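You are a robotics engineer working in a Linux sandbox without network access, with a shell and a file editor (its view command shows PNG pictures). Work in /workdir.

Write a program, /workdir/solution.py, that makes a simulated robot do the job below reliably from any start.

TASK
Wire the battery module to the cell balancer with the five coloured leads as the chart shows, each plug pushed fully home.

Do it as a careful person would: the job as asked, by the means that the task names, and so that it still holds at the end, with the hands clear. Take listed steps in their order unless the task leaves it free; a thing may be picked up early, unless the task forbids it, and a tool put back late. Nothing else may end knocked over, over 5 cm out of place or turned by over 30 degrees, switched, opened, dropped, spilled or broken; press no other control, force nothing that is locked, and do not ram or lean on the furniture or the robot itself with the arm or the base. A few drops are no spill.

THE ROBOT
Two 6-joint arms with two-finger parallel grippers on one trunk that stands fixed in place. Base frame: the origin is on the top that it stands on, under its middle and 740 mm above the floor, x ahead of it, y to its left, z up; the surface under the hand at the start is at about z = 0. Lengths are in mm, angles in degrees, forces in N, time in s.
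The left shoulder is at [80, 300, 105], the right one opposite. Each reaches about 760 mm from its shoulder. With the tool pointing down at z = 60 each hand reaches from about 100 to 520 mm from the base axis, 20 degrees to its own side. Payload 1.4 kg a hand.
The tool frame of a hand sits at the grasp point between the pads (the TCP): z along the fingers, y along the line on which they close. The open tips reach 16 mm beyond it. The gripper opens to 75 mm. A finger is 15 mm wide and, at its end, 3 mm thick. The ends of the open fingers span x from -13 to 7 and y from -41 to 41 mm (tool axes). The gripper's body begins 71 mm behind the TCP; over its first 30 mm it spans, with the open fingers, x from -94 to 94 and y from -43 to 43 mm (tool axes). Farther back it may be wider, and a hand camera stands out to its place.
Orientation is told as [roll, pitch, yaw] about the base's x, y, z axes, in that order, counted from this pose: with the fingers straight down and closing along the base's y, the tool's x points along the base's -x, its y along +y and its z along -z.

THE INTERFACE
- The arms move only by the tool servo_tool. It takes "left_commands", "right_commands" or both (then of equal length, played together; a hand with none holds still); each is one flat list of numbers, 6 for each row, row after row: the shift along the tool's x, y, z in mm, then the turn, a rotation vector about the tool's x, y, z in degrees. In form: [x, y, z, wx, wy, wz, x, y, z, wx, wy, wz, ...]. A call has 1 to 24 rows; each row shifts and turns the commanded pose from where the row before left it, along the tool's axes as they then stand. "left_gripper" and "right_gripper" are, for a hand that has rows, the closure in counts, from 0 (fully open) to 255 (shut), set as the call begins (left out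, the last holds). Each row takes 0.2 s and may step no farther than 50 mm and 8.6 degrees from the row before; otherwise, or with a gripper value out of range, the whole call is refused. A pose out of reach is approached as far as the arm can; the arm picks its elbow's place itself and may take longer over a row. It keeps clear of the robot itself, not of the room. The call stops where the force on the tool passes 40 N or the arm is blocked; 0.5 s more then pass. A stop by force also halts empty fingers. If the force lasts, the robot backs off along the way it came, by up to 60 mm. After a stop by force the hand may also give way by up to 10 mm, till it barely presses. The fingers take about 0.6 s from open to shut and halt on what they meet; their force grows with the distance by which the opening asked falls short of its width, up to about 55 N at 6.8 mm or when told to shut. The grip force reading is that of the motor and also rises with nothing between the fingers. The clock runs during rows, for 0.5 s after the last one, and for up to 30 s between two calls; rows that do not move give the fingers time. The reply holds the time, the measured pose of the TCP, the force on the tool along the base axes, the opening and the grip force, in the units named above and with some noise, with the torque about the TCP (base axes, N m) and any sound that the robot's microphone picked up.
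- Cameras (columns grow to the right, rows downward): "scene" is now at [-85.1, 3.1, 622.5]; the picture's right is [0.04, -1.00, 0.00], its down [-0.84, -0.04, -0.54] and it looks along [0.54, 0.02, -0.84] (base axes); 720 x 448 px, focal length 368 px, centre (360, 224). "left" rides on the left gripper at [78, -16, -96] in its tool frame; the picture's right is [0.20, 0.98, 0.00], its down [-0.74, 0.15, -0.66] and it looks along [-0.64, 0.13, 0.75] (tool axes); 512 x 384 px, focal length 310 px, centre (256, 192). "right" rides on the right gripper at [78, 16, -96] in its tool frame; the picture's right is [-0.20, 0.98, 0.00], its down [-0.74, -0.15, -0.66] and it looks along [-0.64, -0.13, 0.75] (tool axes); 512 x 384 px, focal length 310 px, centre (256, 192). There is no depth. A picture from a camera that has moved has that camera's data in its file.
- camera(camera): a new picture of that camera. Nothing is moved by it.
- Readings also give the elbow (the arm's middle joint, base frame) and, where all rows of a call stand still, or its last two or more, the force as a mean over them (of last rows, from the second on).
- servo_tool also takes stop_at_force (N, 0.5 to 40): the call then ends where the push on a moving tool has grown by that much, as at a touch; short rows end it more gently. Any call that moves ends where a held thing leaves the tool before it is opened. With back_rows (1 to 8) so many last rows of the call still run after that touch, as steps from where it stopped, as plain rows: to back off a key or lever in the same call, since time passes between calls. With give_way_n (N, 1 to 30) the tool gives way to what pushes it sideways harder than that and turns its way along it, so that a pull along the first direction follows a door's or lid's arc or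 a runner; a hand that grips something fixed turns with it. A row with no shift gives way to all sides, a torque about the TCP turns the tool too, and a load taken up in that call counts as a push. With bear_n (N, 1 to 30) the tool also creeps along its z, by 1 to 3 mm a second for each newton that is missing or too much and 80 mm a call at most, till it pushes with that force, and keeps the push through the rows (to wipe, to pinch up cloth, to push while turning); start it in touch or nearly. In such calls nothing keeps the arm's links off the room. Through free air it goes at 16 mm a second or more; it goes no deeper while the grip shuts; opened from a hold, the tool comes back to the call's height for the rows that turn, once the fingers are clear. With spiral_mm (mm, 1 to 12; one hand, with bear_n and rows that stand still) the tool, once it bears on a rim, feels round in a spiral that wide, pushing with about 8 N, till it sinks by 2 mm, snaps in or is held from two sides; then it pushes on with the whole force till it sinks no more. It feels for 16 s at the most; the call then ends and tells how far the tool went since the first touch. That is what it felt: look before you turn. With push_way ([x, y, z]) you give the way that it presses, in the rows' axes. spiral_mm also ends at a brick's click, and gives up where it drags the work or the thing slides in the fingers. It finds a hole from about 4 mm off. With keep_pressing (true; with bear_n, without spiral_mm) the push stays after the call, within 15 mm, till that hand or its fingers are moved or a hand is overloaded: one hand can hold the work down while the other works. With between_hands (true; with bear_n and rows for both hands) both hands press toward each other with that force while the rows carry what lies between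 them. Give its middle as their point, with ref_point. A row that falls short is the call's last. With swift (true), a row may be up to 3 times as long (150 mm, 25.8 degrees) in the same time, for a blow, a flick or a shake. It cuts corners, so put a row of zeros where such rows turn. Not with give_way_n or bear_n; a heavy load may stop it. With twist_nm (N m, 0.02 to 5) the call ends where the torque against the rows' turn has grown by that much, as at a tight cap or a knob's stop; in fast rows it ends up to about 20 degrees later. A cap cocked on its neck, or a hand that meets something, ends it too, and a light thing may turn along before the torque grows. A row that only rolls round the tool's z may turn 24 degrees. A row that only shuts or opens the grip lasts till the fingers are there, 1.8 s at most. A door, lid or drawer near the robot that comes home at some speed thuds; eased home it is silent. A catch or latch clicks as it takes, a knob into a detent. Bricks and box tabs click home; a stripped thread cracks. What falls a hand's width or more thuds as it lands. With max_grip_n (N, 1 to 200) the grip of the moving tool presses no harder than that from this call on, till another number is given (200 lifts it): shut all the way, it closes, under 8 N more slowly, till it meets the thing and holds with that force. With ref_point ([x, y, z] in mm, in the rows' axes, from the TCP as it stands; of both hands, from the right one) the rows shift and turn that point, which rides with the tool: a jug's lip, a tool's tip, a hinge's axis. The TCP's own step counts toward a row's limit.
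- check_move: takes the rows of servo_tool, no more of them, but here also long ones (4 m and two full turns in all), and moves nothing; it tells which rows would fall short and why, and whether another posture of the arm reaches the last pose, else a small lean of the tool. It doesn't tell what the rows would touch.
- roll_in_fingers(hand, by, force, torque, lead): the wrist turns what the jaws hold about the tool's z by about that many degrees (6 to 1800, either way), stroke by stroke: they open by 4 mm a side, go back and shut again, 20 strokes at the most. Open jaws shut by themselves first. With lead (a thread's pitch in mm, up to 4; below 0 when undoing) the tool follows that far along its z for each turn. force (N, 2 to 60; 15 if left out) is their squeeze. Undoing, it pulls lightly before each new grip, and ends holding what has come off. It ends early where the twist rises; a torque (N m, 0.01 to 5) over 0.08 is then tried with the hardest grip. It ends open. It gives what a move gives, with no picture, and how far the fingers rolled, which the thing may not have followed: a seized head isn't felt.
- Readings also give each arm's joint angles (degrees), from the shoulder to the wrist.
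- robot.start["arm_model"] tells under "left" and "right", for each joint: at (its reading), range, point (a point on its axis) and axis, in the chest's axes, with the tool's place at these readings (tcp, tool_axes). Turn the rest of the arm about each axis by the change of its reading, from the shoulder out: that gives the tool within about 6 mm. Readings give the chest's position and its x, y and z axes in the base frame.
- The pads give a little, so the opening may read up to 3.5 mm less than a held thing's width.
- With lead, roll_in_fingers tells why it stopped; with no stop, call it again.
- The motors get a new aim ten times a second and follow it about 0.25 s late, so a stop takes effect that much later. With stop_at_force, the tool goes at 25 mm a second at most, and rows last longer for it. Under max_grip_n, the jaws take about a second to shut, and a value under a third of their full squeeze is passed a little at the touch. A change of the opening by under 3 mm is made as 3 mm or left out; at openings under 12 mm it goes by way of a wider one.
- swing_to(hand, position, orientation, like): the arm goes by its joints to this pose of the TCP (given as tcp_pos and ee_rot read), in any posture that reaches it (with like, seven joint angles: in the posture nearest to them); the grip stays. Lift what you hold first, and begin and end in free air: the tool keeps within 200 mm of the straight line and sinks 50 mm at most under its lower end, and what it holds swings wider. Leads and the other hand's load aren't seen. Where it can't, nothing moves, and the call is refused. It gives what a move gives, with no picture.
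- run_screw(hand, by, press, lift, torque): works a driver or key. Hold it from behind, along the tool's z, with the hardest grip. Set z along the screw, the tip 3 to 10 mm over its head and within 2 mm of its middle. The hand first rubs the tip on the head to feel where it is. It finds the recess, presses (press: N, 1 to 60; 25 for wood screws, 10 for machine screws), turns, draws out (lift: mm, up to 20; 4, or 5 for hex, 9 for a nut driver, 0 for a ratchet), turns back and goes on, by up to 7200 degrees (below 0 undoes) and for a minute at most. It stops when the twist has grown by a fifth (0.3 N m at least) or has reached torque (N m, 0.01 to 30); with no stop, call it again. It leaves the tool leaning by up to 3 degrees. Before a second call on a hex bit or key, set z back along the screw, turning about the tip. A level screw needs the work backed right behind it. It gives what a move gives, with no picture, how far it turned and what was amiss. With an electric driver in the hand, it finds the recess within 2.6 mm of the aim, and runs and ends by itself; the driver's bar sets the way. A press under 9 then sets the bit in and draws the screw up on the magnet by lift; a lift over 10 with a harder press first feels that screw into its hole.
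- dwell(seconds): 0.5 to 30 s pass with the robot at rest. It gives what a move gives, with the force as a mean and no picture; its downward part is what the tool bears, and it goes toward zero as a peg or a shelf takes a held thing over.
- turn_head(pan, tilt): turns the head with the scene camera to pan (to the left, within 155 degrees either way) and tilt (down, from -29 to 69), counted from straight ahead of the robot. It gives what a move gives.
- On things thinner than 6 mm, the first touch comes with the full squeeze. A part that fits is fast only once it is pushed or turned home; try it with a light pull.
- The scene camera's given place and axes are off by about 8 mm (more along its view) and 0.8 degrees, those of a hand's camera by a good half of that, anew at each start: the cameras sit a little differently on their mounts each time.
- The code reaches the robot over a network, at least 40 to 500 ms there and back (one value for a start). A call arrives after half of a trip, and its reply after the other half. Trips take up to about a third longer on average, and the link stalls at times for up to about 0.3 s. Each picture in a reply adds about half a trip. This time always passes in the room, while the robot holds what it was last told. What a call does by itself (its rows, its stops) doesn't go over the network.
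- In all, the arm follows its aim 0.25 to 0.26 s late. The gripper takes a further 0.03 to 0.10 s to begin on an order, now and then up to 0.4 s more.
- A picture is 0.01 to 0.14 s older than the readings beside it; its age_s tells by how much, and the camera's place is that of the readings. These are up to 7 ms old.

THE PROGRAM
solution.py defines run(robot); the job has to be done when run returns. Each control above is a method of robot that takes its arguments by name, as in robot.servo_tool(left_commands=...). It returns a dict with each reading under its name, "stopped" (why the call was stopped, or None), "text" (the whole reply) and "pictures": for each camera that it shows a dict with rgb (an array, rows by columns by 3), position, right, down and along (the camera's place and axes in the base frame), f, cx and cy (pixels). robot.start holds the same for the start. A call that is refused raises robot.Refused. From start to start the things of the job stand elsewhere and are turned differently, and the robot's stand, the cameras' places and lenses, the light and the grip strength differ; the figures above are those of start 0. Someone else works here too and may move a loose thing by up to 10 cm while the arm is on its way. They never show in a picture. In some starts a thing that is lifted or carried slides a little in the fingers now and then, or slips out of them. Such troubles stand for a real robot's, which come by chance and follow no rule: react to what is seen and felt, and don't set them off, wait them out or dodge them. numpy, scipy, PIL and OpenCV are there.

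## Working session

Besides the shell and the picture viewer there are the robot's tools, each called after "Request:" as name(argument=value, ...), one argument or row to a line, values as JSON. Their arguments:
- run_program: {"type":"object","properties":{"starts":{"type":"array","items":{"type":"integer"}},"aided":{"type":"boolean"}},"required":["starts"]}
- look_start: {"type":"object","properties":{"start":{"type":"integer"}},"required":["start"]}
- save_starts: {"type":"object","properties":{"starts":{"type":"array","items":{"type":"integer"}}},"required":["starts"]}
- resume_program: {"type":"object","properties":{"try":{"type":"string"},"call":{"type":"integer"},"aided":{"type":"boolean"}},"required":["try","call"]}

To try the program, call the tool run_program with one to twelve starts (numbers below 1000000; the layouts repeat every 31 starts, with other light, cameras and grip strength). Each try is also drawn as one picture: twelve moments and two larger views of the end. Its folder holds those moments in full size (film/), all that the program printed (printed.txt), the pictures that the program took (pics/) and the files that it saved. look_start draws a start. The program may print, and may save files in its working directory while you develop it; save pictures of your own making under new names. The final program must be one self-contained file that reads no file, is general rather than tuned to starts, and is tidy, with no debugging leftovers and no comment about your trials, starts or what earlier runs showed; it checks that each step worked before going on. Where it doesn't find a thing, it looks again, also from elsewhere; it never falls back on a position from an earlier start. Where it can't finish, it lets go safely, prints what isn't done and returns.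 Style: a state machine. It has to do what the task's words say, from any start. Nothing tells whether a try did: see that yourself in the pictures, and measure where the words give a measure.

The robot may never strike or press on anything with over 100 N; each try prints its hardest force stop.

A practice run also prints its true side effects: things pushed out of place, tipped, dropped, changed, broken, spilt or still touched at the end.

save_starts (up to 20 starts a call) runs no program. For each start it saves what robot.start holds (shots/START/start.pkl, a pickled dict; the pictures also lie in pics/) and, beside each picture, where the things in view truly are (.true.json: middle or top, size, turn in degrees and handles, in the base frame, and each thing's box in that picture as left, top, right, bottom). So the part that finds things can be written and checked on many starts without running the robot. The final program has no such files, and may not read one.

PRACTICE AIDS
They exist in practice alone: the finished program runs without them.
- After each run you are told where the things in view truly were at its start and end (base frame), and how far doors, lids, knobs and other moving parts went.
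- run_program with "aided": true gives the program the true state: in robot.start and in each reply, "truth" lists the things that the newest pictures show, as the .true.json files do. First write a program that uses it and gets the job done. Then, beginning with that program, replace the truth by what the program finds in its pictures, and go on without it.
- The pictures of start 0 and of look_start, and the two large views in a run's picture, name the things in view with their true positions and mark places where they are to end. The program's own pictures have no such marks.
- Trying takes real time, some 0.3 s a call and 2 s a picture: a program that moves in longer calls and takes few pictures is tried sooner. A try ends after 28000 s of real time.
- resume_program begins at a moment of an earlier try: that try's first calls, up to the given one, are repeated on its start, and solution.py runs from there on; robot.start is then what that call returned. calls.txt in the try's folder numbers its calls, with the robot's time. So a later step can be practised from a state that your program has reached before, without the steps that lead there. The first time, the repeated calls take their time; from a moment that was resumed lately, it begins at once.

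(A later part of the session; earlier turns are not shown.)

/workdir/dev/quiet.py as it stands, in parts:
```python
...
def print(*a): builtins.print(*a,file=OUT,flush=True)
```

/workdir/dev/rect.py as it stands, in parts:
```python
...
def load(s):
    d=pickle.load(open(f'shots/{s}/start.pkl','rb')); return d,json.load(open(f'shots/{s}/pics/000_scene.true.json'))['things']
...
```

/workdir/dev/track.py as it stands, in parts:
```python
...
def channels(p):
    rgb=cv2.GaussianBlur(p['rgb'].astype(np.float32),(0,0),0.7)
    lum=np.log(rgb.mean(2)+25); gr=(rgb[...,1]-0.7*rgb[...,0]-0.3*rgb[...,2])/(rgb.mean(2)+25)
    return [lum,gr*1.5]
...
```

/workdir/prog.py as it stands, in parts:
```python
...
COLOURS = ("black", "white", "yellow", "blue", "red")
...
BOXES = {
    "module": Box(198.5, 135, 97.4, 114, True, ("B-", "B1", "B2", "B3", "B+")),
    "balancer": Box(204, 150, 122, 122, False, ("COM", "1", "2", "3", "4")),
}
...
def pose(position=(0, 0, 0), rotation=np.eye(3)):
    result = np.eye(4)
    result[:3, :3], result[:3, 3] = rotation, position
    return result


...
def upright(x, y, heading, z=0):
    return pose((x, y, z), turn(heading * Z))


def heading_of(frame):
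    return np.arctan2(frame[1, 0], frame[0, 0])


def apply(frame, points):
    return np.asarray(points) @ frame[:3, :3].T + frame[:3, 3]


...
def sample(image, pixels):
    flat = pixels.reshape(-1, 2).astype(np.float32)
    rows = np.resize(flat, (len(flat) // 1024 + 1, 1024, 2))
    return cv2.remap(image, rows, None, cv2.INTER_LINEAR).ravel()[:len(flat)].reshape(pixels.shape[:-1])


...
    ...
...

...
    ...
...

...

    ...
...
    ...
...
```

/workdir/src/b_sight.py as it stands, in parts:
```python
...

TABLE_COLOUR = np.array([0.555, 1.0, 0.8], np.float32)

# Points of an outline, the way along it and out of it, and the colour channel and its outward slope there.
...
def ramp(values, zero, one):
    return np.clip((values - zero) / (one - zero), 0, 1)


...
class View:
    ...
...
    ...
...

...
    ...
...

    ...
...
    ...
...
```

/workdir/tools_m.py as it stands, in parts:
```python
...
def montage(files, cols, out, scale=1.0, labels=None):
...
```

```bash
        self.mean[slot], self.cov[slot], self.cov[:, slot] = mean, 0, 0
        self.loosen(name, sigma)

    def loosen(self, name, sigma):
        self.cov[self.slots[name], self.slots[name]] += np.square(sigma)


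class View:
    """One picture, its colour channels, and where its camera stood according to the belief."""

    def __init__(self, picture, blocks, camera, tool=None):
        self.blocks, self.camera, self.tool = blocks, camera, tool
        self.focal, self.centre = picture["f"], np.array([picture["cx"], picture["cy"]]) - 0.5
        rgb = cv2.GaussianBlur(picture["rgb"].astype(np.float32), (0, 0), 0.7)
        table = rgb[(rgb[..., 1] > 1.3 * rgb[..., 0]) & (rgb[..., 1] > 1.05 * rgb[..., 2]) & (rgb[..., 1] > 70)]
        rgb *= TABLE_COLOUR / (np.median(table, 0) if len(table) > 3000 else 135 * TABLE_COLOUR)
        r, g, b = np.moveaxis(rgb, -1, 0)
        total = r + g + b + 0.3
        light, green = np.log(total / 3 + 0.08), 4 * (g - 0.7 * r - 0.3 * b) / total
        self.channels = {
            "light": light, "green": green,
            "red": 2 * (r - np.maximum(g, b)) / total,
            "yellow": 2.5 * (np.minimum(r, g) - b) / total,
            "blue": 3 * (b - np.maximum(r, g)) / total,
            "white": np.log(rgb.min(-1) + 0.2),
            "black": -0.5 * light - green,
        }
        self.free = np.zeros(r.shape, np.uint8)
        self.free[3:-3, 3:-3] = 1

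    def likeness(self, name):
        """How much each pixel looks like the table or a lead of that colour, from 0 to 1."""
        c = self.channels
        if name == "green":
            return ramp(c["green"], 0.2, 0.4)
        if name == "white":
            return ramp(c["white"], -0.1, 0.25)
        if name == "black":
            return ramp(c["light"], -0.2, -0.5) * ramp(c["green"], 0.45, 0.25) * ramp(c["red"], 0.2, 0.05) * ramp(c["blue"], 0.3, 0.1)
        return ramp(c[name], *{"red": (0.1, 0.5), "yellow": (0.05, 0.45), "blue": (0.0, 0.4)}[name])

    def project(self, points, frame=np.eye(4)):
        local = apply(inv(self.camera()) @ frame, points)
        return np.where(local[..., 2:] > 1, local[..., :2] / np.maximum(local[..., 2:], 1) * self.focal + self.centre, -99)

    def cover(self, points, frame=np.eye(4), margin=3):
        """Mark the convex hull of some points as hiding what lies behind it."""
        local = apply(inv(self.camera()) @ frame, points)
        pixels = self.project(np.asarray(points)[local[:, 2] > 10], frame)
        if len(pixels) > 2:
            hull = cv2.convexHull(np.round(pixels).astype(np.int32))
            cv2.fillConvexPoly(self.free, hull, 0)
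            cv2.polylines(self.free, [hull], True, 0, max(1, 2 * margin))

    def shows(self, points, frame=np.eye(4)):
        return sample(self.free, self.project(points, frame)) > 0

    def trace(self, outline, frame):
        """Where an outline falls in the picture, and its outward normals there."""
        pixels = self.project(outline.points, frame)
        along = self.project(outline.points + 0.3 * outline.along, frame) - pixels
        normals = along[:, ::-1] * (1, -1) / (norm(along, axis=1, keepdims=True) + 1e-9)
        outward = self.project(outline.points + 0.3 * outline.outward, frame) - pixels
        return pixels, normals * np.sign((outward * normals).sum(1, keepdims=True))

    def edges(self, outline, pixels, normals, reach):
        """The offset of the best edge along each normal, and whether there is one."""
        steps = np.arange(-reach - 1, reach + 1.01, 0.5)
        probes = pixels[:, None] + normals[:, None] * steps[:, None]
        values = np.zeros(probes.shape[:2])
        for name in set(outline.channel):
            values[outline.channel == name] = sample(self.channels[name], probes[outline.channel == name])
        slopes, steps = (values[:, 2:] - values[:, :-2]) * outline.slope[:, None], steps[1:-1]
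        peak = np.argmax((slopes * np.exp(-0.5 * (steps / reach) ** 2))[:, 1:-1], 1) + 1
        a, b, c = (slopes[np.arange(len(peak)), peak + k] for k in (-1, 0, 1))
        fine = np.clip(0.25 * (a - c) / np.minimum(a - 2 * b + c, -1e-6), -0.25, 0.25)
        return steps[peak] + fine, (b >= a) & (b >= c) & (b > 0.03)

    def edge_directions(self, names):
        fields = []
        for name in names:
            smooth = cv2.GaussianBlur(self.channels[name], (0, 0), 1.3)
            slope = np.dstack([cv2.Sobel(smooth, -1, 1, 0), cv2.Sobel(smooth, -1, 0, 1)]) / 8
            fields.append(slope / np.sqrt((slope ** 2).sum(-1, keepdims=True) + 0.02 ** 2))
        return np.array(fields)


class Fit:
    """Corrects the belief so that an outline, carried by a believed frame, lies on the edges of a picture."""

    def __init__(self, belief, view, outline, frame, blocks):
        self.belief, self.view, self.outline, self.frame = belief, view, outline, frame
        self.slots = np.concatenate([belief.slots[name] for name in view.blocks + blocks])
        self.prior, self.cov = belief.mean.copy(), belief.cov[np.ix_(self.slots, self.slots)]
        self.hits, self.gain = 0.0, None

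    def linearised(self):
        pixels, normals = self.view.trace(self.outline, self.frame())
        columns = []
        for slot in self.slots:
            self.belief.mean[slot] += 1e-4
            columns.append((self.view.project(self.outline.points, self.frame()) - pixels) / 1e-4)
            self.belief.mean[slot] -= 1e-4
        return pixels, normals, np.stack(columns, -1)

    def step(self, jacobian, misses, weights):
        moved = (self.belief.mean - self.prior)[self.slots]
        weighted = jacobian.T * weights
        self.gain = inv(np.eye(len(self.slots)) + weighted @ jacobian @ self.cov)
        self.information = self.gain @ weighted @ jacobian
        pull = self.gain @ weighted @ (misses + jacobian @ moved)
        self.belief.mean = self.prior + self.belief.cov[:, self.slots] @ pull

    def search(self):
        """Try shifts of the outline, in several shapes that the belief allows, and adopt the best."""
        pixels, normals, jacobian = self.linearised()
        values, vectors = np.linalg.eigh(self.cov)
        root = vectors * np.sqrt(np.maximum(values, 0))
        shift = jacobian.mean(0) @ root
        spread = norm(shift, axis=1)
        if spread.max() < 1.5:
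            return
        modes, sizes, _ = np.linalg.svd(((jacobian - jacobian.mean(0)) @ root).reshape(-1, len(root)), full_matrices=False)
        levels = [np.linspace(-2, 2, min(7, 2 * int(size / len(pixels) ** 0.5 / 1.2) + 1) + 2)[1:-1] * 1.3 * size for size in sizes[:3]]
        du, dv = (np.arange(-int(s * 1.5 + 1), int(s * 1.5 + 2)) * 2 for s in np.minimum(spread, 22))
        penalty = 0.012 * ((du / spread[0]) ** 2 + (dv[:, None] / spread[1]) ** 2)
        names, channel = np.unique(self.outline.channel, return_inverse=True)
        fields = self.view.edge_directions(names)
        best, found = -np.inf, pixels
        for amounts in itertools.product(*levels):
            shape = pixels + (modes[:, :3] @ amounts).reshape(-1, 2)
            u, v = np.round(shape).astype(int).T
            met = fields[channel[:, None, None], np.clip(v[:, None, None] + dv[:, None], 0, fields.shape[1] - 1),
                         np.clip(u[:, None, None] + du, 0, fields.shape[2] - 1)]
            score = np.einsum("nvuk,nk->vu", met, normals * self.outline.slope[:, None]) / len(shape) - penalty
            if score.max() > best:
                row, column = np.unravel_index(score.argmax(), score.shape)
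                best, found = score.max(), shape + (du[column], dv[row])
        for _ in range(2):
            self.step(jacobian.reshape(-1, len(root)), (found - pixels).ravel(), np.full(pixels.size, 5 / len(pixels)))
            pixels, normals, jacobian = self.linearised()

    def run(self, least_hits):
        """Fit, and keep the result if at least that share of the outline has met an edge."""
        if len(self.outline.points) < 15:
            return False
        self.search()
        for reach in (4, 3, 2, 1.5, 1.5):
            pixels, normals, jacobian = self.linearised()
            misses, found = self.view.edges(self.outline, pixels, normals, reach)
            weights = found / (1 + (3 * misses / reach) ** 2) * min(4, 150 / len(pixels))
            self.step(np.einsum("nk,nkj->nj", normals, jacobian), misses, weights)
        self.hits = np.mean(found & (np.abs(misses) < 0.8))
        if self.hits < least_hits:
            self.belief.mean = self.prior
            return False
        across = self.belief.cov[:, self.slots]
        cov = self.belief.cov - across @ self.information @ across.T
        self.belief.cov = (cov + cov.T) / 2
        return True


def search_box(view, box):
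    """Roughly where a box stands, from the colours of its face, its top and the table before it."""
    across = np.linspace(-0.45, 0.45, 8) * box.width
    parts = [(grid(0, across, np.array([0.12, 0.85]) * box.face_top), "white" if box.light_face else "black", 1),
             (grid((15, 110), across, box.top), "blue" if box.light_face else "white", 1),
             (grid(0, (-0.58 * box.width, 0.58 * box.width), np.linspace(10, 90, 4)), "white" if box.light_face else "black", -0.4),
             (grid((15, 60, 110), (-0.58 * box.width, 0.58 * box.width), box.top), "blue" if box.light_face else "white", -0.4),
             (grid(-10, across, 0), "green", 1)]
    maps = {name: cv2.blur(view.likeness(name), (3, 3)) for name in ("white", "blue", "green")}
    maps["black"] = cv2.blur(ramp(view.channels["light"], -0.2, -0.5), (3, 3))
    places = grid(np.arange(240, 660, 8), np.arange(-400, 400, 8), 0)
    best = (-np.inf, None)
    for heading in radians(np.arange(-66, 67, 6)):
        score = sum(weight * sample(maps[name], view.project(places[:, None] + points @ turn(heading * Z).T)).mean(1)
                    for points, name, weight in parts)
        if score.max() > best[0]:
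            best = (score.max(), (*places[score.argmax(), :2], heading))
    return best[1] if best[0] > 1.5 else None


class TopView:
    """A part of the table as one picture shows it, drawn from straight above."""
    CELL = 2

    def __init__(self, view, boxes, low, high):
        self.view = view
        self.axes = [np.arange(a, b, self.CELL) for a, b in zip(low, high)]
        self.points = grid(*self.axes, PLUG_RADIUS).reshape(len(self.axes[0]), -1, 3)
        self.pixels = view.project(self.points)
        self.seen = view.shows(self.points)
        for name, frame in boxes.items():
            self.seen &= ~hidden_by_box(BOXES[name], frame, view.camera()[:3, 3], self.points, 2)
        self.table = self.layer("green")

    def layer(self, name):
        return sample(self.view.likeness(name), self.pixels) * self.seen

    def read(self, layer, points):
        return sample(layer, ((points[..., :2] - self.points[0, 0, :2]) / self.CELL)[..., ::-1])

    def clutter(self, points):
        return 1 - self.read(self.table, points).mean()

    def plugs(self, colour):
        """Frames of the plugs of one colour, best first: a short thick bar with a cable at one end."""
        layer = self.layer(colour)
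        offsets = grid(*[np.arange(-12, 13) * self.CELL] * 2).reshape(25, 25, 2)
        headings, scores = radians(np.arange(0, 180, 7.5)), []
        for heading in headings:
            along, aside = np.moveaxis(np.abs(offsets @ turn(heading * Z)[:2, :2]), -1, 0)
            barrel = ramp(along, 15, 13) * ramp(aside, 6, 4)
            border = ramp(along, 23, 21) * ramp(aside, 15, 13) * np.where(along < 17, ramp(aside, 8, 10), ramp(aside, 4, 6))
            scores.append(cv2.filter2D(layer, -1, barrel / barrel.sum() - 1.3 * border / border.sum()))
        best, which = np.max(scores, 0), np.argmax(scores, 0)
        best *= cv2.blur(self.table, (17, 17)) > 0.3
        found = []
        while best.max() > 0.4 and len(found) < 3:
            cell = np.unravel_index(best.argmax(), best.shape)
            middle, heading = self.points[cell], headings[which[cell]]
            way = max((heading, heading - np.pi), key=lambda h: self.cable_behind(layer, middle, h))
            if self.cable_behind(layer, middle, way) > 0.2:
                found.append(upright(*middle[:2], way, PLUG_RADIUS) @ pose(BARREL / 2 * X))
            best[norm(self.points - middle, axis=-1) < 16] = 0
        return found

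    def cable_behind(self, layer, middle, heading):
        radii, angles = np.arange(18, 56, 3), heading + np.pi + np.linspace(-0.4, 0.4, 15)
        fan = middle[:2] + radii[:, None, None] * np.c_[np.cos(angles), np.sin(angles)]
        hidden = 1 - self.read(self.seen.astype(np.float32), fan)
        return np.maximum(self.read(layer, fan), 0.25 * hidden).max(1).mean()


EOF
cat > src/c_world.py <<'EOF'
class World:
    """What is known about the cameras, the true places of the hands, the boxes and the plug at hand."""
    PLUG_LYING = (8, 6, 1.2, 0, 0.05, 0.15)
    PLUG_HELD = (2.0, 0.3, 1.3, 0, 0.04, 0.012)

    def __init__(self, robot):
        self.robot, self.belief = robot, Belief()
        self.chains = {hand: Chain(robot.start, hand) for hand in HANDS}
        self.readings = robot.start
        self.mounts = {hand: inv(self.read_pose(hand)) @ self.given_pose(robot.start["pictures"][hand]) for hand in HANDS}
        self.last_seen_from = {hand: self.joints(hand) for hand in HANDS}
        self.belief.reset("scene eye", [7, 7, 12] + [0.014] * 3)
        for hand in HANDS:
            self.belief.reset(hand + " joints", radians([1.5, 1.2, 1.2, 2, 2, 2]))
            self.belief.reset(hand + " eye", [4, 4, 5] + [0.007] * 3)
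        self.seated = {name: set() for name in BOXES}
        self.plug_base, self.holder = np.eye(4), None

    @staticmethod
    def given_pose(picture):
        axes = np.transpose([picture[key] for key in ("right", "down", "along")])
        return pose(picture["position"], Rotation.from_matrix(axes).as_matrix())

    def read_pose(self, hand):
        attitude = Rotation.from_euler("xyz", self.readings[hand + "_ee_rot"], degrees=True).as_matrix()
        return pose(self.readings[hand + "_tcp_pos"], attitude @ tool_attitude(0))

    def joints(self, hand, tool=None):
        rough = radians(self.readings[hand + "_joint angles"])[Chain.JOINTS]
        fine = self.chains[hand].solve(self.read_pose(hand) if tool is None else tool, rough, -0.1)
        return rough if fine is None else fine

    def tool(self, hand, q=None):
        """The true pose of a tool at these joint readings, or at the present ones."""
        return self.chains[hand].forward((self.joints(hand) if q is None else q) + self.belief[hand + " joints"])

    def width(self, hand):
        return self.readings[hand + "_width"]

    def box(self, name):
        return upright(*self.belief[name])

    def boxes(self):
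        return {name: self.box(name) for name in BOXES if name in self.belief.slots}

    def socket(self, name, row):
        return self.box(name) @ socket_in_box(row)

    def plug(self):
        """The plug at hand: in the base frame while it lies, in the tool frame while it is held."""
        return self.plug_base @ nudge(self.belief["plug"])

    def expect_plug(self, frame, holder=None):
        self.plug_base, self.holder = frame, holder
        self.belief.reset("plug", self.PLUG_HELD if holder else self.PLUG_LYING)

    def scene_view(self, picture=None):
        picture = picture or self.robot.camera(camera="scene")["pictures"]["scene"]
        given, belief = self.given_pose(picture), self.belief
        belief.reset("sway", [0.5] * 3 + [0.001] * 3)
        view = View(picture, ["scene eye", "sway"], lambda: given @ nudge(belief["scene eye"] + belief["sway"]))
        for hand in HANDS:
            self.cover_arm(view, hand)
        view.cover(grid((-55, 75), (-60, 60), (0, 40)))
        return view

    def cover_arm(self, view, hand):
        q = self.joints(hand) + self.belief[hand + " joints"]
        tool, points, _ = self.chains[hand].links(q)
        corners = grid(*[(-42, 42)] * 3)
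        for a, b in itertools.pairwise(points):
            view.cover(np.vstack([a + corners, b + corners]))
        view.cover(points[0] * (1, 1, 0) + grid((-50, 50), (-110, 110), (0, 25)))
        view.cover(hand_points(hand, self.width(hand)), tool)

    def hand_view(self, hand, picture=None):
        """A picture from a hand, whose fingers in it tell how the camera sits on its mount."""
        picture = picture or self.robot.camera(camera=hand)["pictures"][hand]
        belief, mount = self.belief, self.mounts[hand]
        q = self.joints(hand, self.given_pose(picture) @ inv(mount))
        belief.loosen(hand + " joints", 0.006 * np.sqrt(np.abs(q - self.last_seen_from[hand]) + 0.01))
        self.last_seen_from[hand] = q
        belief.reset("sway", [0.15] * 3 + [0.0007] * 3)

        def tool():
            return self.tool(hand, q)

        view = View(picture, [hand + " joints", hand + " eye", "sway"],
                    lambda: tool() @ mount @ nudge(belief[hand + " eye"] + belief["sway"]), tool)
        if self.holder != hand:
            fingers = finger_outline(self.width(hand), mount[1, 3])
            Fit(belief, view, selected(fingers, view.shows(fingers.points, tool())), tool, []).run(0.5)
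        return view

    def cover_hand(self, view, hand):
        for side in (-1, 1):
            points = finger_points(self.width(hand), side)
            view.cover(points[:48], view.tool())
            view.cover(points[42:], view.tool())
        view.cover(body_points(), view.tool())
        self.cover_arm(view, HANDS[1 - HANDS.index(hand)])

    def cover_seated_plugs(self, view):
        for name, rows in self.seated.items():
            for row in rows:
                view.cover(grid((0, -BARREL - BOOT), (-7, 7), (-7, 7)), self.socket(name, row), 1)

    def fit_box(self, view, name):
        frame, eye = self.box(name), view.camera()[:3, 3]
        outline = face_outline(BOXES[name], set(range(5)) - self.seated[name])
        visible = view.shows(outline.points, frame) & (apply(inv(frame), eye)[0] < -0.3 * norm(eye - frame[:3, 3]))
        for other, place in self.boxes().items():
            if other != name:
                visible &= ~hidden_by_box(BOXES[other], place, eye, apply(frame, outline.points), 1)
        return visible.sum() >= 50 and Fit(self.belief, view, selected(outline, visible), lambda: self.box(name), [name]).run(0.45)

    def find_box(self, view, name):
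        """Follow a box where it is believed to be, else search the whole picture for it."""
        if name in self.belief.slots and self.fit_box(view, name):
            return True
        place = search_box(view, BOXES[name])
        if place is None:
            return False
        self.belief.reset(name, (8, 8, 0.06), place)
        return self.fit_box(view, name)


EOF
cat > dev/build.sh <<'EOF'
#!/bin/sh
cd /workdir; cat src/*.py > prog.py
if [ "$1" = final ]; then cp prog.py solution.py; else cat prog.py dev/hook.py > solution.py; fi
EOF
chmod +x dev/build.sh; echo > dev/hook.py; dev/build.sh
cat > dev/t_scene.py <<'EOF'
import sys,pickle,json,time; sys.path.insert(0,'.')
from prog import *; import prog; from tools_m import montage
np.set_printoptions(suppress=True,linewidth=170,precision=1)
class R: pass
H=[]; orig=Fit.run
def run(s,l): r=orig(s,l); H.append(round(float(s.hits),2)); return r
Fit.run=run
out={};ims=[]
for s in (list(map(int,sys.argv[1:])) or range(31)):
    r=R(); r.start=pickle.load(open(f'shots/{s}/start.pkl','rb')); T=json.load(open(f'shots/{s}/pics/000_scene.true.json'))['things']
    t0=time.time(); H.clear(); w=World(r)
    for h in HANDS: w.hand_view(h,r.start['pictures'][h])
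    v=w.scene_view(r.start['pictures']['scene']); ok=[w.find_box(v,n) for n in('balancer','module')]
    m=[t for t in T if t['name']=='tapped module'][0]; M=upright(*m['centre'][:2],radians(m['yaw']+90))@pose((-67.5,0,0))
    C=M@inv(w.box('module')); B=C@w.box('balancer')
    top=TopView(v,w.boxes(),(80,-560),(700,560)); rep=[]
    for c in COLOURS:
        F=top.plugs(c); G=[upright(*t['centre'][:2],radians(t['yaw']+90),6)@pose((9.5,0,0)) for t in T if t['name']==c+' banana plug']
        for g in G:
            f=min(F,key=lambda f:distance(C@f,g)) if F else None
            if f is None or distance(C@f,g)>15: rep.append(f'MISS {c} {g[:2,3].round()}')
            elif abs(heading_of(inv(g)@C@f))>.2 or distance(C@f,g)>9: rep.append(f'off {c} {distance(C@f,g):.0f} {np.degrees(heading_of(inv(g)@C@f)):.0f}')
        rep+=[f'FALSE {c} {f[:2,3].round()}' for f in F if min([distance(C@f,g) for g in G]+[99])>15]
    out[s]=(M,B); gaps=min((box_gap(BOXES['balancer'],B,np.array(t['centre'])).round(),t['name'][:5]) for t in T if 'plug' in t['name'])
    print(s,ok,H,'mod err',w.box('module')[:2,3]-M[:2,3],round(np.degrees(heading_of(C)),1),'bal',B[:2,3].round(),round(np.degrees(heading_of(B))),float(gaps[0]),*rep,round(time.time()-t0,1))
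    im=r.start['pictures']['scene']['rgb'][...,::-1].copy(); im[v.free==0]//=2
    for n in BOXES:
        lo,hi=box_bounds(BOXES[n])
        for a in v.project(grid(*zip(lo,hi)),w.box(n)): cv2.circle(im,tuple(np.round(a).astype(int).tolist()),2,(0,0,255),-1)
    ims.append(im)
if len(out)>30: pickle.dump(out,open('tmp/boxes.pkl','wb'))
montage(ims[:4],2,'tmp/a.png',1.2)
EOF
python3 dev/t_scene.py
```

```text
0 [True, True] [0.75, 0.8, 0.76, 0.84] mod err [12.6  3.1] 0.1 bal [368. -88.] 0 54.0 MISS black [288. 154.] MISS black [283.  85.] FALSE black [708. 318.] FALSE black [692. 318.] FALSE black [ 712. -318.] FALSE white [246.  20.] MISS yellow [415. 368.] FALSE yellow [381. 397.] FALSE yellow [316. 344.] FALSE blue [ 440. -303.] FALSE red [310. -12.] 3.1
1 [True, True] [0.8, 0.85, 0.73, 0.74] mod err [-5.8 -1.2] 0.3 bal [ 421. -139.] 0 41.0 MISS black [362.  39.] MISS black [364. -31.] FALSE black [312.  36.] FALSE black [316. -34.] FALSE black [372.  38.] MISS yellow [467. 297.] FALSE yellow [444. 296.] FALSE blue [ 415. -281.] FALSE red [346. -72.] 2.9
2 [True, True] [0.72, 0.68, 0.77, 0.67] mod err [ 2.2 15.6] -0.5 bal [ 419. -187.] 0 24.0 MISS black [389.  78.] off black 14 6 FALSE black [348.  96.] FALSE black [338.  26.] FALSE white [ 333. -209.] FALSE yellow [360. 217.] MISS blue [ 470. -318.] FALSE blue [ 426. -353.] FALSE blue [ 454. -369.] FALSE red [ 308. -104.] 2.9
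3 [True, True] [0.88, 0.68, 0.74, 0.86] mod err [ 0.4 -2.1] 0.8 bal [ 421. -139.] 0 59.0 off black 12 -1 MISS black [313.  65.] FALSE black [710. 324.] FALSE black [694. 324.] FALSE yellow [442. 322.] FALSE blue [ 331. -267.] FALSE red [354.   2.] 3.0
4 [True, True] [0.83, 0.86, 0.76, 0.87] mod err [-2.1  2.7] -0.8 bal [370. -88.] 0 58.0 MISS black [312. 161.] MISS black [293.  94.] FALSE black [ 648. -314.] FALSE black [ 712. -316.] FALSE black [ 692. -316.] FALSE yellow [418. 356.] FALSE blue [ 316. -229.] FALSE red [306. -12.] 2.9
5 [True, True] [0.83, 0.66, 0.73, 0.77] mod err [ -6.2 -16.2] 0.9 bal [ 421. -137.] 0 61.0 MISS black [368. 125.] MISS black [327.  65.] FALSE black [494. 284.] FALSE black [510. 288.] FALSE black [478. 280.] FALSE blue [ 374. -306.] FALSE red [310. -81.] 3.0
6 [True, True] [0.77, 0.65, 0.77, 0.81] mod err [-8.6 -0. ] -0.9 bal [ 419. -137.] 0 48.0 MISS black [326. 131.] MISS black [309.  63.] FALSE black [256.  74.] FALSE black [272. 142.] FALSE white [ 320. -118.] FALSE blue [ 463. -281.] FALSE red [256.  20.] 2.9
7 [True, True] [0.72, 0.81, 0.81, 0.85] mod err [4.3 7.7] 0.2 bal [421. -89.] 1 49.0 MISS black [362. 175.] MISS black [407. 120.] FALSE black [ 676. -310.] FALSE black [ 632. -306.] FALSE black [326. 159.] FALSE white [273. -59.] MISS yellow [453. 320.] MISS yellow [414. 261.] FALSE yellow [393. 369.] FALSE yellow [380. 382.] FALSE yellow [353. 303.] FALSE red [305.   9.] 3.0
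8 [True, True] [0.85, 0.71, 0.76, 0.85] mod err [ -1.5 -15. ] 0.1 bal [ 420. -138.] 0 19.0 MISS black [327.  50.] FALSE black [530. 292.] FALSE black [574. 292.] FALSE yellow [280. 163.] MISS blue [ 483. -257.] MISS blue [ 498. -325.] FALSE blue [ 460. -280.] FALSE blue [ 470. -344.] FALSE blue [ 444. -280.] FALSE red [342.  68.] 2.9
9 [True, False] [0.65, 0.89, 0.73, 0.44] mod err [-1.   1.2] 1.0 bal [426. -44.] 0 58.0 MISS black [321. 211.] MISS black [316. 142.] FALSE black [278. 212.] FALSE black [332. 142.] FALSE black [338. 212.] off white 12 -5 FALSE white [360. -79.] off yellow 9 56 FALSE yellow [279. 339.] off blue 11 -2 off blue 12 -2 FALSE red [340.  84.] 3.0
10 [True, True] [0.7, 0.68, 0.8, 0.83] mod err [6.1 8.4] -0.6 bal [ 420. -138.] 0 11.0 FALSE black [332. 126.] FALSE yellow [351. 275.] FALSE blue [ 424. -242.] FALSE red [340. -50.] 3.0
11 [True, True] [0.78, 0.79, 0.77, 0.83] mod err [2.4 7.7] 0.5 bal [420. -89.] 0 58.0 MISS black [378. 116.] FALSE black [338. 192.] FALSE black [336. 122.] FALSE white [292. -54.] FALSE yellow [402. 300.] FALSE blue [ 429. -239.] FALSE red [336.  74.] 3.0
12 [True, True] [0.86, 0.3, 0.76, 0.89] mod err [-14.5  -8. ] 1.0 bal [ 421. -137.] 0 46.0 MISS black [367. 112.] MISS black [360.  42.] FALSE black [618. 306.] FALSE black [662. 306.] FALSE black [300.  40.] FALSE blue [ 375. -327.] 2.9
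13 [True, True] [0.75, 0.88, 0.81, 0.81] mod err [9.9 2. ] -0.3 bal [421. -89.] 0 34.0 MISS black [350. 161.] MISS black [350.  99.] FALSE black [ 684. -324.] FALSE black [ 700. -322.] FALSE black [ 640. -320.] FALSE yellow [364. 243.] FALSE red [352. -14.] 3.0
14 [True, True] [0.8, 0.75, 0.71, 0.56] mod err [5.7 8.6] 0.9 bal [ 423. -139.] 1 59.0 MISS black [331. 134.] MISS black [318.  66.] FALSE black [710. 330.] FALSE black [418. -24.] FALSE black [294. 150.] MISS yellow [465. 287.] MISS yellow [434. 225.] FALSE yellow [358. 266.] FALSE yellow [399. 337.] FALSE yellow [342. 270.] FALSE red [322. -62.] 2.9
15 [True, True] [0.74, 0.72, 0.81, 0.77] mod err [10.1  7.2] 0.4 bal [ 422. -138.] 0 55.0 MISS black [340. 106.] MISS black [344.  35.] FALSE black [684. 324.] FALSE black [312.  44.] FALSE black [308. 112.] FALSE white [ 369. -175.] FALSE yellow [352. 286.] FALSE blue [ 396. -346.] FALSE red [332.  12.] 3.1
16 [True, True] [0.75, 0.78, 0.78, 0.72] mod err [-3.4  0.2] -0.6 bal [421. -39.] 0 54.0 MISS black [407. 207.] MISS black [411. 138.] FALSE black [366. 136.] FALSE black [360. 206.] FALSE black [426. 140.] off yellow 5 27 MISS yellow [432. 351.] FALSE yellow [375. 373.] FALSE yellow [352. 380.] FALSE red [310.  68.] 3.0
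17 [True, True] [0.8, 0.38, 0.69, 0.52] mod err [-7.5 -1.9] -0.1 bal [ 422. -138.] 0 52.0 MISS black [311. 127.] MISS black [320.  58.] FALSE black [260. 120.] FALSE black [410. -30.] FALSE black [320. 126.] FALSE blue [ 334. -276.] FALSE red [304. -81.] 2.9
18 [True, True] [0.77, 0.9, 0.74, 0.63] mod err [ 6.6 16.7] -0.3 bal [421. -39.] 0 47.0 MISS black [380. 232.] MISS black [398. 164.] FALSE black [ 616. -306.] FALSE black [ 600. -302.] FALSE black [ 660. -306.] MISS yellow [488. 348.] FALSE yellow [404. 391.] FALSE blue [ 312. -126.] FALSE red [374.  56.] 2.9
19 [True, True] [0.8, 0.61, 0.68, 0.52] mod err [-2.8  4.9] -1.6 bal [ 421. -138.] 0 39.0 MISS black [357. 110.] MISS black [343.  42.] FALSE black [ 630. -318.] FALSE black [ 646. -318.] FALSE black [ 612. -318.] FALSE white [ 333. -117.] FALSE blue [ 438. -274.] FALSE red [316. -80.] 2.8
20 [True, True] [0.73, 0.71, 0.8, 0.7] mod err [-6.9 -1.4] -0.7 bal [ 419. -137.] 0 53.0 MISS black [337. 136.] MISS black [354.  68.] FALSE black [484. 302.] FALSE black [504. 306.] FALSE black [568. 308.] FALSE white [ 285. -169.] FALSE yellow [382. 224.] FALSE blue [ 381. -355.] FALSE red [302. -64.] 2.9
21 [True, True] [0.81, 0.41, 0.68, 0.6] mod err [0.4 6.3] 0.1 bal [ 422. -238.] 1 40.0 MISS black [347.  35.] MISS black [357. -34.] FALSE black [686. 338.] FALSE black [642. 332.] FALSE black [702. 340.] MISS blue [ 362. -432.] FALSE blue [ 367. -341.] FALSE blue [ 418. -375.] FALSE red [ 348. -138.] 3.1
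22 [True, True] [0.85, 0.68, 0.77, 0.86] mod err [14.3 -6.7] 0.6 bal [ 422. -139.] 0 51.0 MISS black [333. 140.] MISS black [336.  70.] FALSE black [304. 132.] FALSE black [306.  62.] FALSE black [698. 314.] FALSE white [188. 558.] FALSE yellow [421. 291.] FALSE red [314.  -4.] 2.9
23 [True, True] [0.86, 0.7, 0.74, 0.6] mod err [-1.9  9.2] 0.0 bal [ 423. -138.] 1 29.0 MISS black [324. 125.] MISS black [316.  55.] FALSE black [278. 136.] FALSE black [270.  66.] FALSE black [ 692. -304.] FALSE blue [ 406. -260.] FALSE red [272. -48.] 3.0
24 [True, True] [0.8, 0.72, 0.8, 0.71] mod err [ 4.4 -2. ] 0.5 bal [ 419. -138.] 0 14.0 MISS black [331. 111.] MISS black [311.  44.] FALSE black [292. 122.] FALSE black [273.  57.] FALSE black [422. -32.] FALSE white [ 292. -181.] FALSE yellow [446. 210.] MISS blue [ 479. -255.] off blue 14 -1 FALSE blue [ 442. -260.] FALSE blue [ 452. -328.] FALSE red [280.   4.] 3.0
25 [True, True] [0.82, 0.89, 0.76, 0.8] mod err [-8.2  3.8] 0.0 bal [420. -89.] 0 17.0 MISS black [345. 177.] MISS black [340. 107.] FALSE black [288. 112.] FALSE black [292. 182.] FALSE black [400.  24.] FALSE white [ 278. -118.] MISS yellow [438. 326.] MISS yellow [413. 261.] FALSE yellow [328. 286.] FALSE yellow [276. 298.] FALSE yellow [292. 292.] MISS blue [ 502. -212.] FALSE blue [ 449. -263.] FALSE blue [ 476. -281.] FALSE red [320.  64.] 2.9
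26 [True, True] [0.82, 0.7, 0.79, 0.75] mod err [-7.4 -7.4] -0.5 bal [ 420. -138.] 0 75.0 MISS black [305.  39.] FALSE black [654. 318.] FALSE black [670. 318.] FALSE white [ 238. -124.] FALSE blue [ 332. -316.] FALSE red [330.  66.] 2.9
27 [True, True] [0.88, 0.74, 0.78, 0.86] mod err [14.4 14.7] 0.0 bal [ 421. -138.] 0 45.0 MISS black [327.  41.] FALSE black [286. 114.] FALSE black [298.  48.] FALSE white [ 258. -155.] FALSE yellow [322. 170.] FALSE red [354. -72.] 3.2
28 [True, True] [0.84, 0.37, 0.78, 0.88] mod err [-4.5 11.1] -0.4 bal [ 419. -237.] -1 41.0 FALSE black [320.  44.] FALSE white [ 298. -259.] FALSE yellow [411. 157.] MISS blue [ 398. -441.] FALSE blue [ 340. -362.] FALSE red [ 338. -184.] 3.0
29 [True, True] [0.93, 0.79, 0.65, 0.56] mod err [-34.2 -11.7] -0.9 bal [343. -40.] -45 31.0 MISS black [454. 207.] MISS black [422. 156.] FALSE black [ 334. -468.] FALSE black [ 366. -500.] FALSE white [229. -29.] off yellow 4 23 MISS yellow [536. 243.] FALSE yellow [447. 303.] FALSE yellow [454. 403.] FALSE blue [ 168. -150.] 3.0
30 [True, True] [0.75, 0.65, 0.76, 0.75] mod err [-14.9   5.8] -0.5 bal [ 419. -137.] 0 56.0 MISS black [341. 110.] off black 15 2 FALSE black [668. 322.] FALSE black [624. 316.] FALSE white [ 303. -103.] FALSE blue [ 422. -286.] FALSE red [326.   2.] 3.0
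```

```bash
cd /workdir && cat > dev/t_layer.py <<'EOF'
import sys,pickle,json,time; sys.path.insert(0,'.')
from prog import *; from tools_m import montage
np.set_printoptions(suppress=True,linewidth=170,precision=2)
class R: pass
ims=[]
for s in (0,9):
    r=R(); r.start=pickle.load(open(f'shots/{s}/start.pkl','rb')); w=World(r); p=r.start['pictures']['scene']
    v=w.scene_view(p); [w.find_box(v,n) for n in BOXES]
    top=TopView(v,w.boxes(),(150,-400),(480,420))
    f=lambda a:cv2.resize(np.ascontiguousarray(a[::-1,::-1]),None,fx=2,fy=2,interpolation=cv2.INTER_NEAREST)
    ims.append(f(np.dstack([sample(p['rgb'][...,k].copy(),top.pixels) for k in(2,1,0)])*np.where(top.seen,1,.5)[...,None]).astype(np.uint8))
    L={c:top.layer(c) for c in COLOURS}; col={'black':(255,0,255),'white':(255,255,255),'yellow':(0,255,255),'blue':(255,100,0),'red':(0,0,255)}
    ims.append(f(np.clip(sum(L[c][...,None]*col[c] for c in L)+top.table[...,None]*(0,60,0),0,255)).astype(np.uint8))
    for t in json.load(open(f'shots/{s}/pics/000_scene.true.json'))['things']:
        if 'black banana' in t['name']:
            b=t['box']; u,vv=(b[0]+b[2])//2,(b[1]+b[3])//2+1
            for k in('light','green','red','blue'): print(k,v.channels[k][vv,u-6:u+7])
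montage(ims,2,'tmp/a.png',1)
EOF
python3 dev/t_layer.py
```

```text
light [-0.09 -0.11 -0.13 -0.25 -0.51 -0.46 -0.37 -0.49 -0.65 -0.62 -0.33 -0.26 -0.24]
green [0.53 0.51 0.44 0.35 0.24 0.07 0.01 0.03 0.14 0.32 0.39 0.47 0.52]
red [-0.31 -0.31 -0.27 -0.21 -0.15 -0.06 -0.04 -0.05 -0.09 -0.2  -0.24 -0.29 -0.31]
blue [-0.21 -0.2  -0.18 -0.14 -0.07  0.    0.03  0.03 -0.02 -0.1  -0.15 -0.18 -0.19]
light [-0.14 -0.14 -0.2  -0.47 -0.5  -0.39 -0.42 -0.59 -0.64 -0.34 -0.2  -0.17 -0.16]
green [0.5  0.45 0.36 0.27 0.11 0.03 0.01 0.07 0.22 0.31 0.38 0.44 0.46]
red [-0.3  -0.27 -0.22 -0.17 -0.07 -0.04 -0.03 -0.06 -0.14 -0.19 -0.23 -0.26 -0.28]
blue [-0.2  -0.18 -0.14 -0.09 -0.02  0.02  0.03  0.01 -0.06 -0.12 -0.15 -0.17 -0.18]
light [-0.08 -0.09 -0.14 -0.34 -0.48 -0.46 -0.53 -0.52 -0.33 -0.21 -0.17 -0.15 -0.14]
green [0.48 0.44 0.39 0.33 0.21 0.12 0.14 0.29 0.41 0.5  0.56 0.59 0.61]
red [-0.29 -0.27 -0.24 -0.2  -0.14 -0.08 -0.09 -0.18 -0.25 -0.31 -0.35 -0.36 -0.37]
blue [-0.19 -0.17 -0.15 -0.12 -0.06 -0.01 -0.01 -0.08 -0.14 -0.18 -0.2  -0.21 -0.22]
light [-0.15 -0.14 -0.18 -0.36 -0.46 -0.44 -0.51 -0.46 -0.24 -0.15 -0.14 -0.13 -0.13]
green [0.49 0.45 0.39 0.32 0.2  0.11 0.16 0.3  0.39 0.46 0.5  0.53 0.54]
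red [-0.3  -0.27 -0.24 -0.2  -0.13 -0.08 -0.11 -0.19 -0.24 -0.28 -0.31 -0.32 -0.33]
blue [-0.18 -0.17 -0.14 -0.11 -0.05 -0.01 -0.03 -0.1  -0.14 -0.17 -0.18 -0.19 -0.2 ]
```

View /workdir/tmp/a.png

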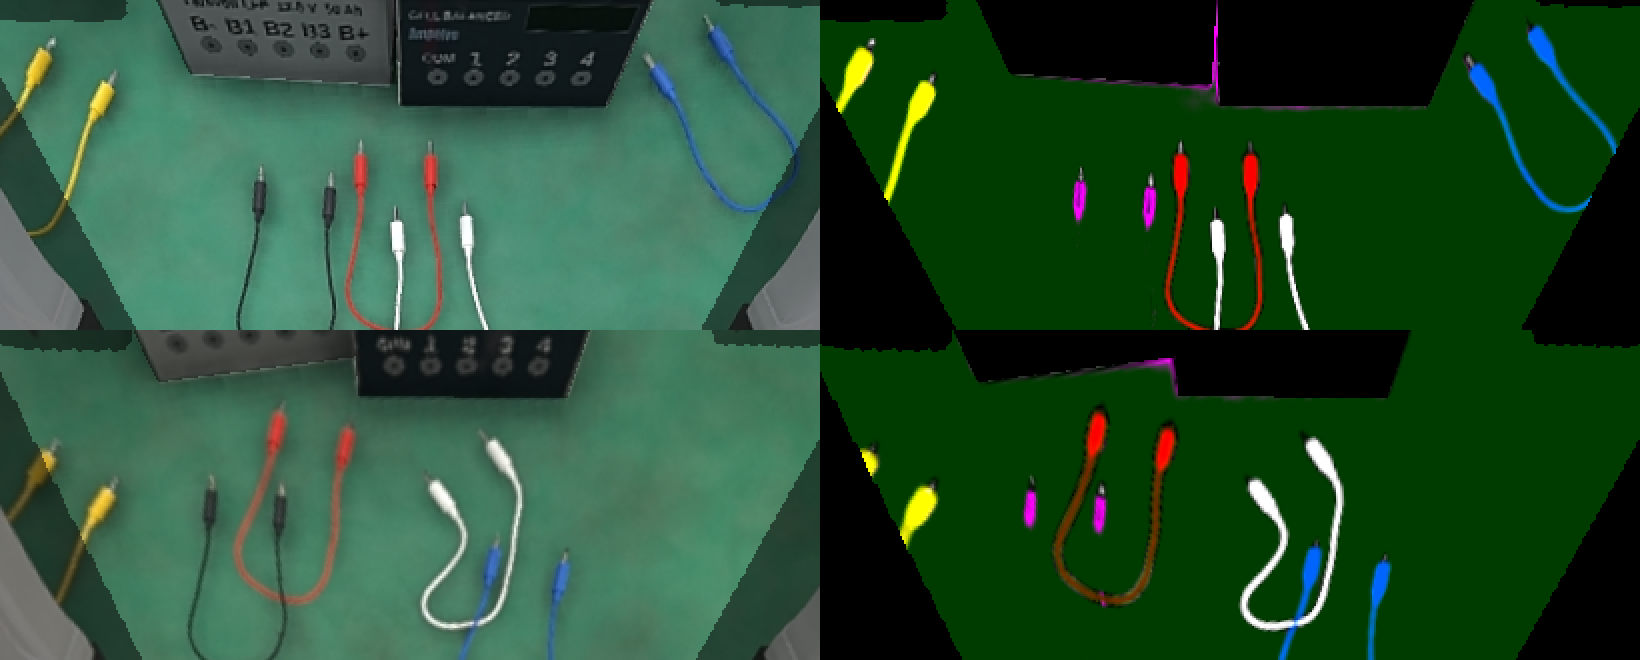

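```bash
cd /workdir && python3 - <<'EOF'
import re
p='src/b_sight.py'; s=open(p).read()
a=s.index('    def likeness(self, name):'); b=s.index('    def project(self')
s=s[:a]+'''    def likeness(self, name):
        """How much each pixel looks like a surface of that colour, from 0 to 1."""
        channel, zero, one = {"green": ("green", 0.2, 0.4), "white": ("white", -0.1, 0.25),
                              "blue": ("blue", 0, 0.4), "black": ("light", -0.2, -0.5)}[name]
        return ramp(self.channels[channel], zero, one)

'''+s[b:]
s=s.replace('''        r, g, b = np.moveaxis(rgb, -1, 0)
        total''','''        self.linear = rgb ** GAMMA
        r, g, b = np.moveaxis(rgb, -1, 0)
        total''')
s=s.replace('''TABLE_COLOUR = np.array([0.555, 1.0, 0.8], np.float32)
''','''GAMMA = 2.2
TABLE_COLOUR = np.array([0.555, 1.0, 0.8], np.float32)
# Hue and strength of the leads in the plane (red, blue) from which the table's colour is taken out.
LEAD_TINTS = {"red": (0.02, 2.2), "yellow": (-0.44, 3.0), "white": (0.49, 3.0), "blue": (1.57, 1.5)}
''')
a=s.index('        self.table = self.layer("green")'); b=s.index('    def read(self, layer')
s=s[:a]+'''        self.table = sample(view.likeness("green"), self.pixels) * self.seen

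    def layer(self, colour):
        """The share of each cell that a lead of that colour covers."""
        r, g, b = (sample(np.ascontiguousarray(self.view.linear[..., k]), self.pixels) for k in range(3))
        tint = r - g * TABLE_COLOUR[0] ** GAMMA + 1j * (b - g * TABLE_COLOUR[2] ** GAMMA)
        if colour == "black":
            around = cv2.medianBlur(np.clip(np.where(self.seen, g, 1) * 128, 1, 255).astype(np.uint8), 19) / 128
            return ramp(g / around, 0.9, 0.3).astype(np.float32) * ramp(np.abs(tint), 0.5, 0.25) * self.seen
        hue, strength = LEAD_TINTS[colour]
        tolerance = 0.6 if colour == "blue" else 0.22
        return (ramp(np.abs(tint), 0.15, strength) * ramp(np.abs(np.angle(tint) - hue), 1.3 * tolerance, 0.7 * tolerance) * self.seen).astype(np.float32)

'''+s[b:]
s=s.replace('''    maps = {name: cv2.blur(view.likeness(name), (3, 3)) for name in ("white", "blue", "green")}
    maps["black"] = cv2.blur(ramp(view.channels["light"], -0.2, -0.5), (3, 3))
''','''    maps = {name: cv2.blur(view.likeness(name), (3, 3)) for _, name, _ in parts}
''')
s=s.replace('''            if self.cable_behind(layer, middle, way) > 0.2:
''','''            self.debug.append((colour,middle,best.max(),self.cable_behind(layer, middle, way),self.cable_behind(layer, middle, way+np.pi),way))
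            if self.cable_behind(layer, middle, way) > 0.1:
''').replace("    CELL = 2\n","    CELL = 2\n    debug = []\n").replace("best.max() > 0.4 and len(found) < 3","best.max() > 0.15 and len(found) < 3")
open(p,'w').write(s)
EOF
dev/build.sh; cat > dev/t_plug.py <<'EOF'
import sys,pickle,json,time,os; sys.path.insert(0,'.')
from prog import *; import prog; from tools_m import montage
np.set_printoptions(suppress=True,linewidth=170,precision=2)
class R: pass
BX=pickle.load(open('tmp/boxes.pkl','rb')); cache=pickle.load(open('tmp/bel.pkl','rb')) if os.path.exists('tmp/bel.pkl') else {}
S={}
for s in range(40):
    r=R(); r.start=pickle.load(open(f'shots/{s}/start.pkl','rb')); T=json.load(open(f'shots/{s}/pics/000_scene.true.json'))['things']
    w=World(r); v=w.scene_view(r.start['pictures']['scene'])
    if s in cache: w.belief.__dict__.update(cache[s])
    else: [w.find_box(v,n) for n in('balancer','module')]; cache[s]=w.belief.__dict__
    m=[t for t in T if t['name']=='tapped module'][0]; M=upright(*m['centre'][:2],radians(m['yaw']+90))@pose((-67.5,0,0)); C=M@inv(w.box('module'))
    top=TopView(v,w.boxes(),(100,-520),(620,520))
    for c in COLOURS:
        TopView.debug.clear(); top.plugs(c); G=[upright(*t['centre'][:2],radians(t['yaw']+90),6)@pose((-4.5,0,0)) for t in T if t['name']==c+' banana plug']
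        for _,mid,sc,cb,cf,way in TopView.debug:
            g=min(G,key=lambda g:norm(apply(C,mid)-g[:3,3])); ok=norm(apply(C,mid)-g[:3,3])<15
            S.setdefault((c,ok),[]).append((sc,cb,cf,abs(np.degrees(heading_of(inv(g)@C@upright(0,0,way)))),norm(apply(C,mid)-g[:3,3]),s,*mid[:2]))
pickle.dump(cache,open('tmp/bel.pkl','wb'))
for (c,ok),a in sorted(S.items()):
    a=np.array(a); a=a[np.argsort(a[:,0]*(1 if ok else -1))]
    print(c,ok,len(a),'score',np.percentile(a[:,0],[0,5,50,95,100]),'behind',np.percentile(a[:,1],[0,10,50]),'ahead',np.percentile(a[:,2],[50,90,100]),*(['ang',np.percentile(a[:,3],[50,90,100]),'pos',np.percentile(a[:,4],[50,90])] if ok else []))
    print('      ',*[f'{x[0]:.2f}/{x[1]:.2f}@{x[5]:.0f}({x[6]:.0f},{x[7]:.0f})' for x in a[:5]])
EOF
python3 dev/t_plug.py
```

```text
black False 40 score [0.71 0.72 0.85 0.94 0.97] behind [0.59 0.76 1.  ] ahead [0.42 0.7  1.  ]
       0.97/1.00@39(564,-20) 0.94/1.00@19(616,-316) 0.94/1.00@20(502,304) 0.93/1.00@32(450,-32) 0.92/1.00@33(502,308)
black True 80 score [0.77 0.85 0.94 0.98 0.99] behind [0.58 0.74 0.86] ahead [0.08 0.18 0.47] ang [1.99 6.04 7.03] pos [1.4 3.6]
       0.77/0.72@17(286,54) 0.78/0.81@23(294,136) 0.82/0.87@12(318,40) 0.82/0.75@29(376,152) 0.85/0.72@29(406,204)
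blue False 30 score [0.25 0.27 0.51 0.68 0.7 ] behind [0.28 0.37 0.47] ahead [0.33 0.48 0.51]
       0.70/0.63@29(158,-140) 0.70/0.62@5(360,-306) 0.66/0.53@4(270,-176) 0.65/0.42@34(348,-278) 0.64/0.45@26(318,-246)
blue True 90 score [0.36 0.5  0.8  0.94 0.95] behind [0.25 0.33 0.45] ahead [0.11 0.38 0.46] ang [  2.57 177.99 179.88] pos [ 3.91 13.24]
       0.36/0.64@28(386,-362) 0.39/0.46@23(422,-330) 0.42/0.25@24(456,-328) 0.47/0.36@19(442,-276) 0.48/0.51@38(428,-298)
red False 23 score [0.52 0.53 0.57 0.68 0.7 ] behind [0.4  0.42 0.45] ahead [0.4  0.45 0.48]
       0.70/0.46@5(298,-74) 0.69/0.52@31(286,54) 0.66/0.47@0(298,58) 0.64/0.51@22(300,-4) 0.63/0.45@4(298,60)
red True 97 score [0.52 0.58 0.84 0.91 0.93] behind [0.34 0.4  0.47] ahead [0.06 0.37 0.45] ang [  2.1  174.46 179.82] pos [ 2.01 13.84]
       0.52/0.40@17(278,-16) 0.57/0.40@11(352,74) 0.57/0.42@2(308,-32) 0.57/0.47@9(370,148) 0.58/0.39@36(332,10)
white False 22 score [0.54 0.55 0.6  0.71 0.73] behind [0.42 0.44 0.53] ahead [0.44 0.47 0.52]
       0.73/0.79@31(220,16) 0.71/0.64@10(318,-184) 0.71/0.64@16(240,74) 0.70/0.55@6(312,-188) 0.69/0.70@34(256,-64)
white True 98 score [0.51 0.57 0.85 0.93 0.95] behind [0.38 0.47 0.57] ahead [0.05 0.4  0.46] ang [  1.69   4.96 178.09] pos [ 2.52 13.89]
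       0.51/0.41@17(344,-166) 0.54/0.48@23(314,-154) 0.55/0.47@18(330,18) 0.55/0.51@3(232,-58) 0.56/0.47@11(270,-122)
yellow False 24 score [0.29 0.4  0.59 0.71 0.73] behind [0.36 0.41 0.49] ahead [0.41 0.46 0.49]
       0.73/0.63@10(366,184) 0.71/0.72@27(300,238) 0.69/0.49@13(352,236) 0.66/0.51@39(282,246) 0.63/0.54@25(376,276)
yellow True 96 score [0.52 0.58 0.83 0.95 0.96] behind [0.25 0.41 0.49] ahead [0.07 0.39 0.46] ang [  3.     7.46 179.26] pos [ 2.32 14.29]
       0.52/0.55@18(430,408) 0.54/0.51@24(438,282) 0.56/0.43@4(432,288) 0.57/0.54@34(472,248) 0.57/0.47@19(352,286)
```

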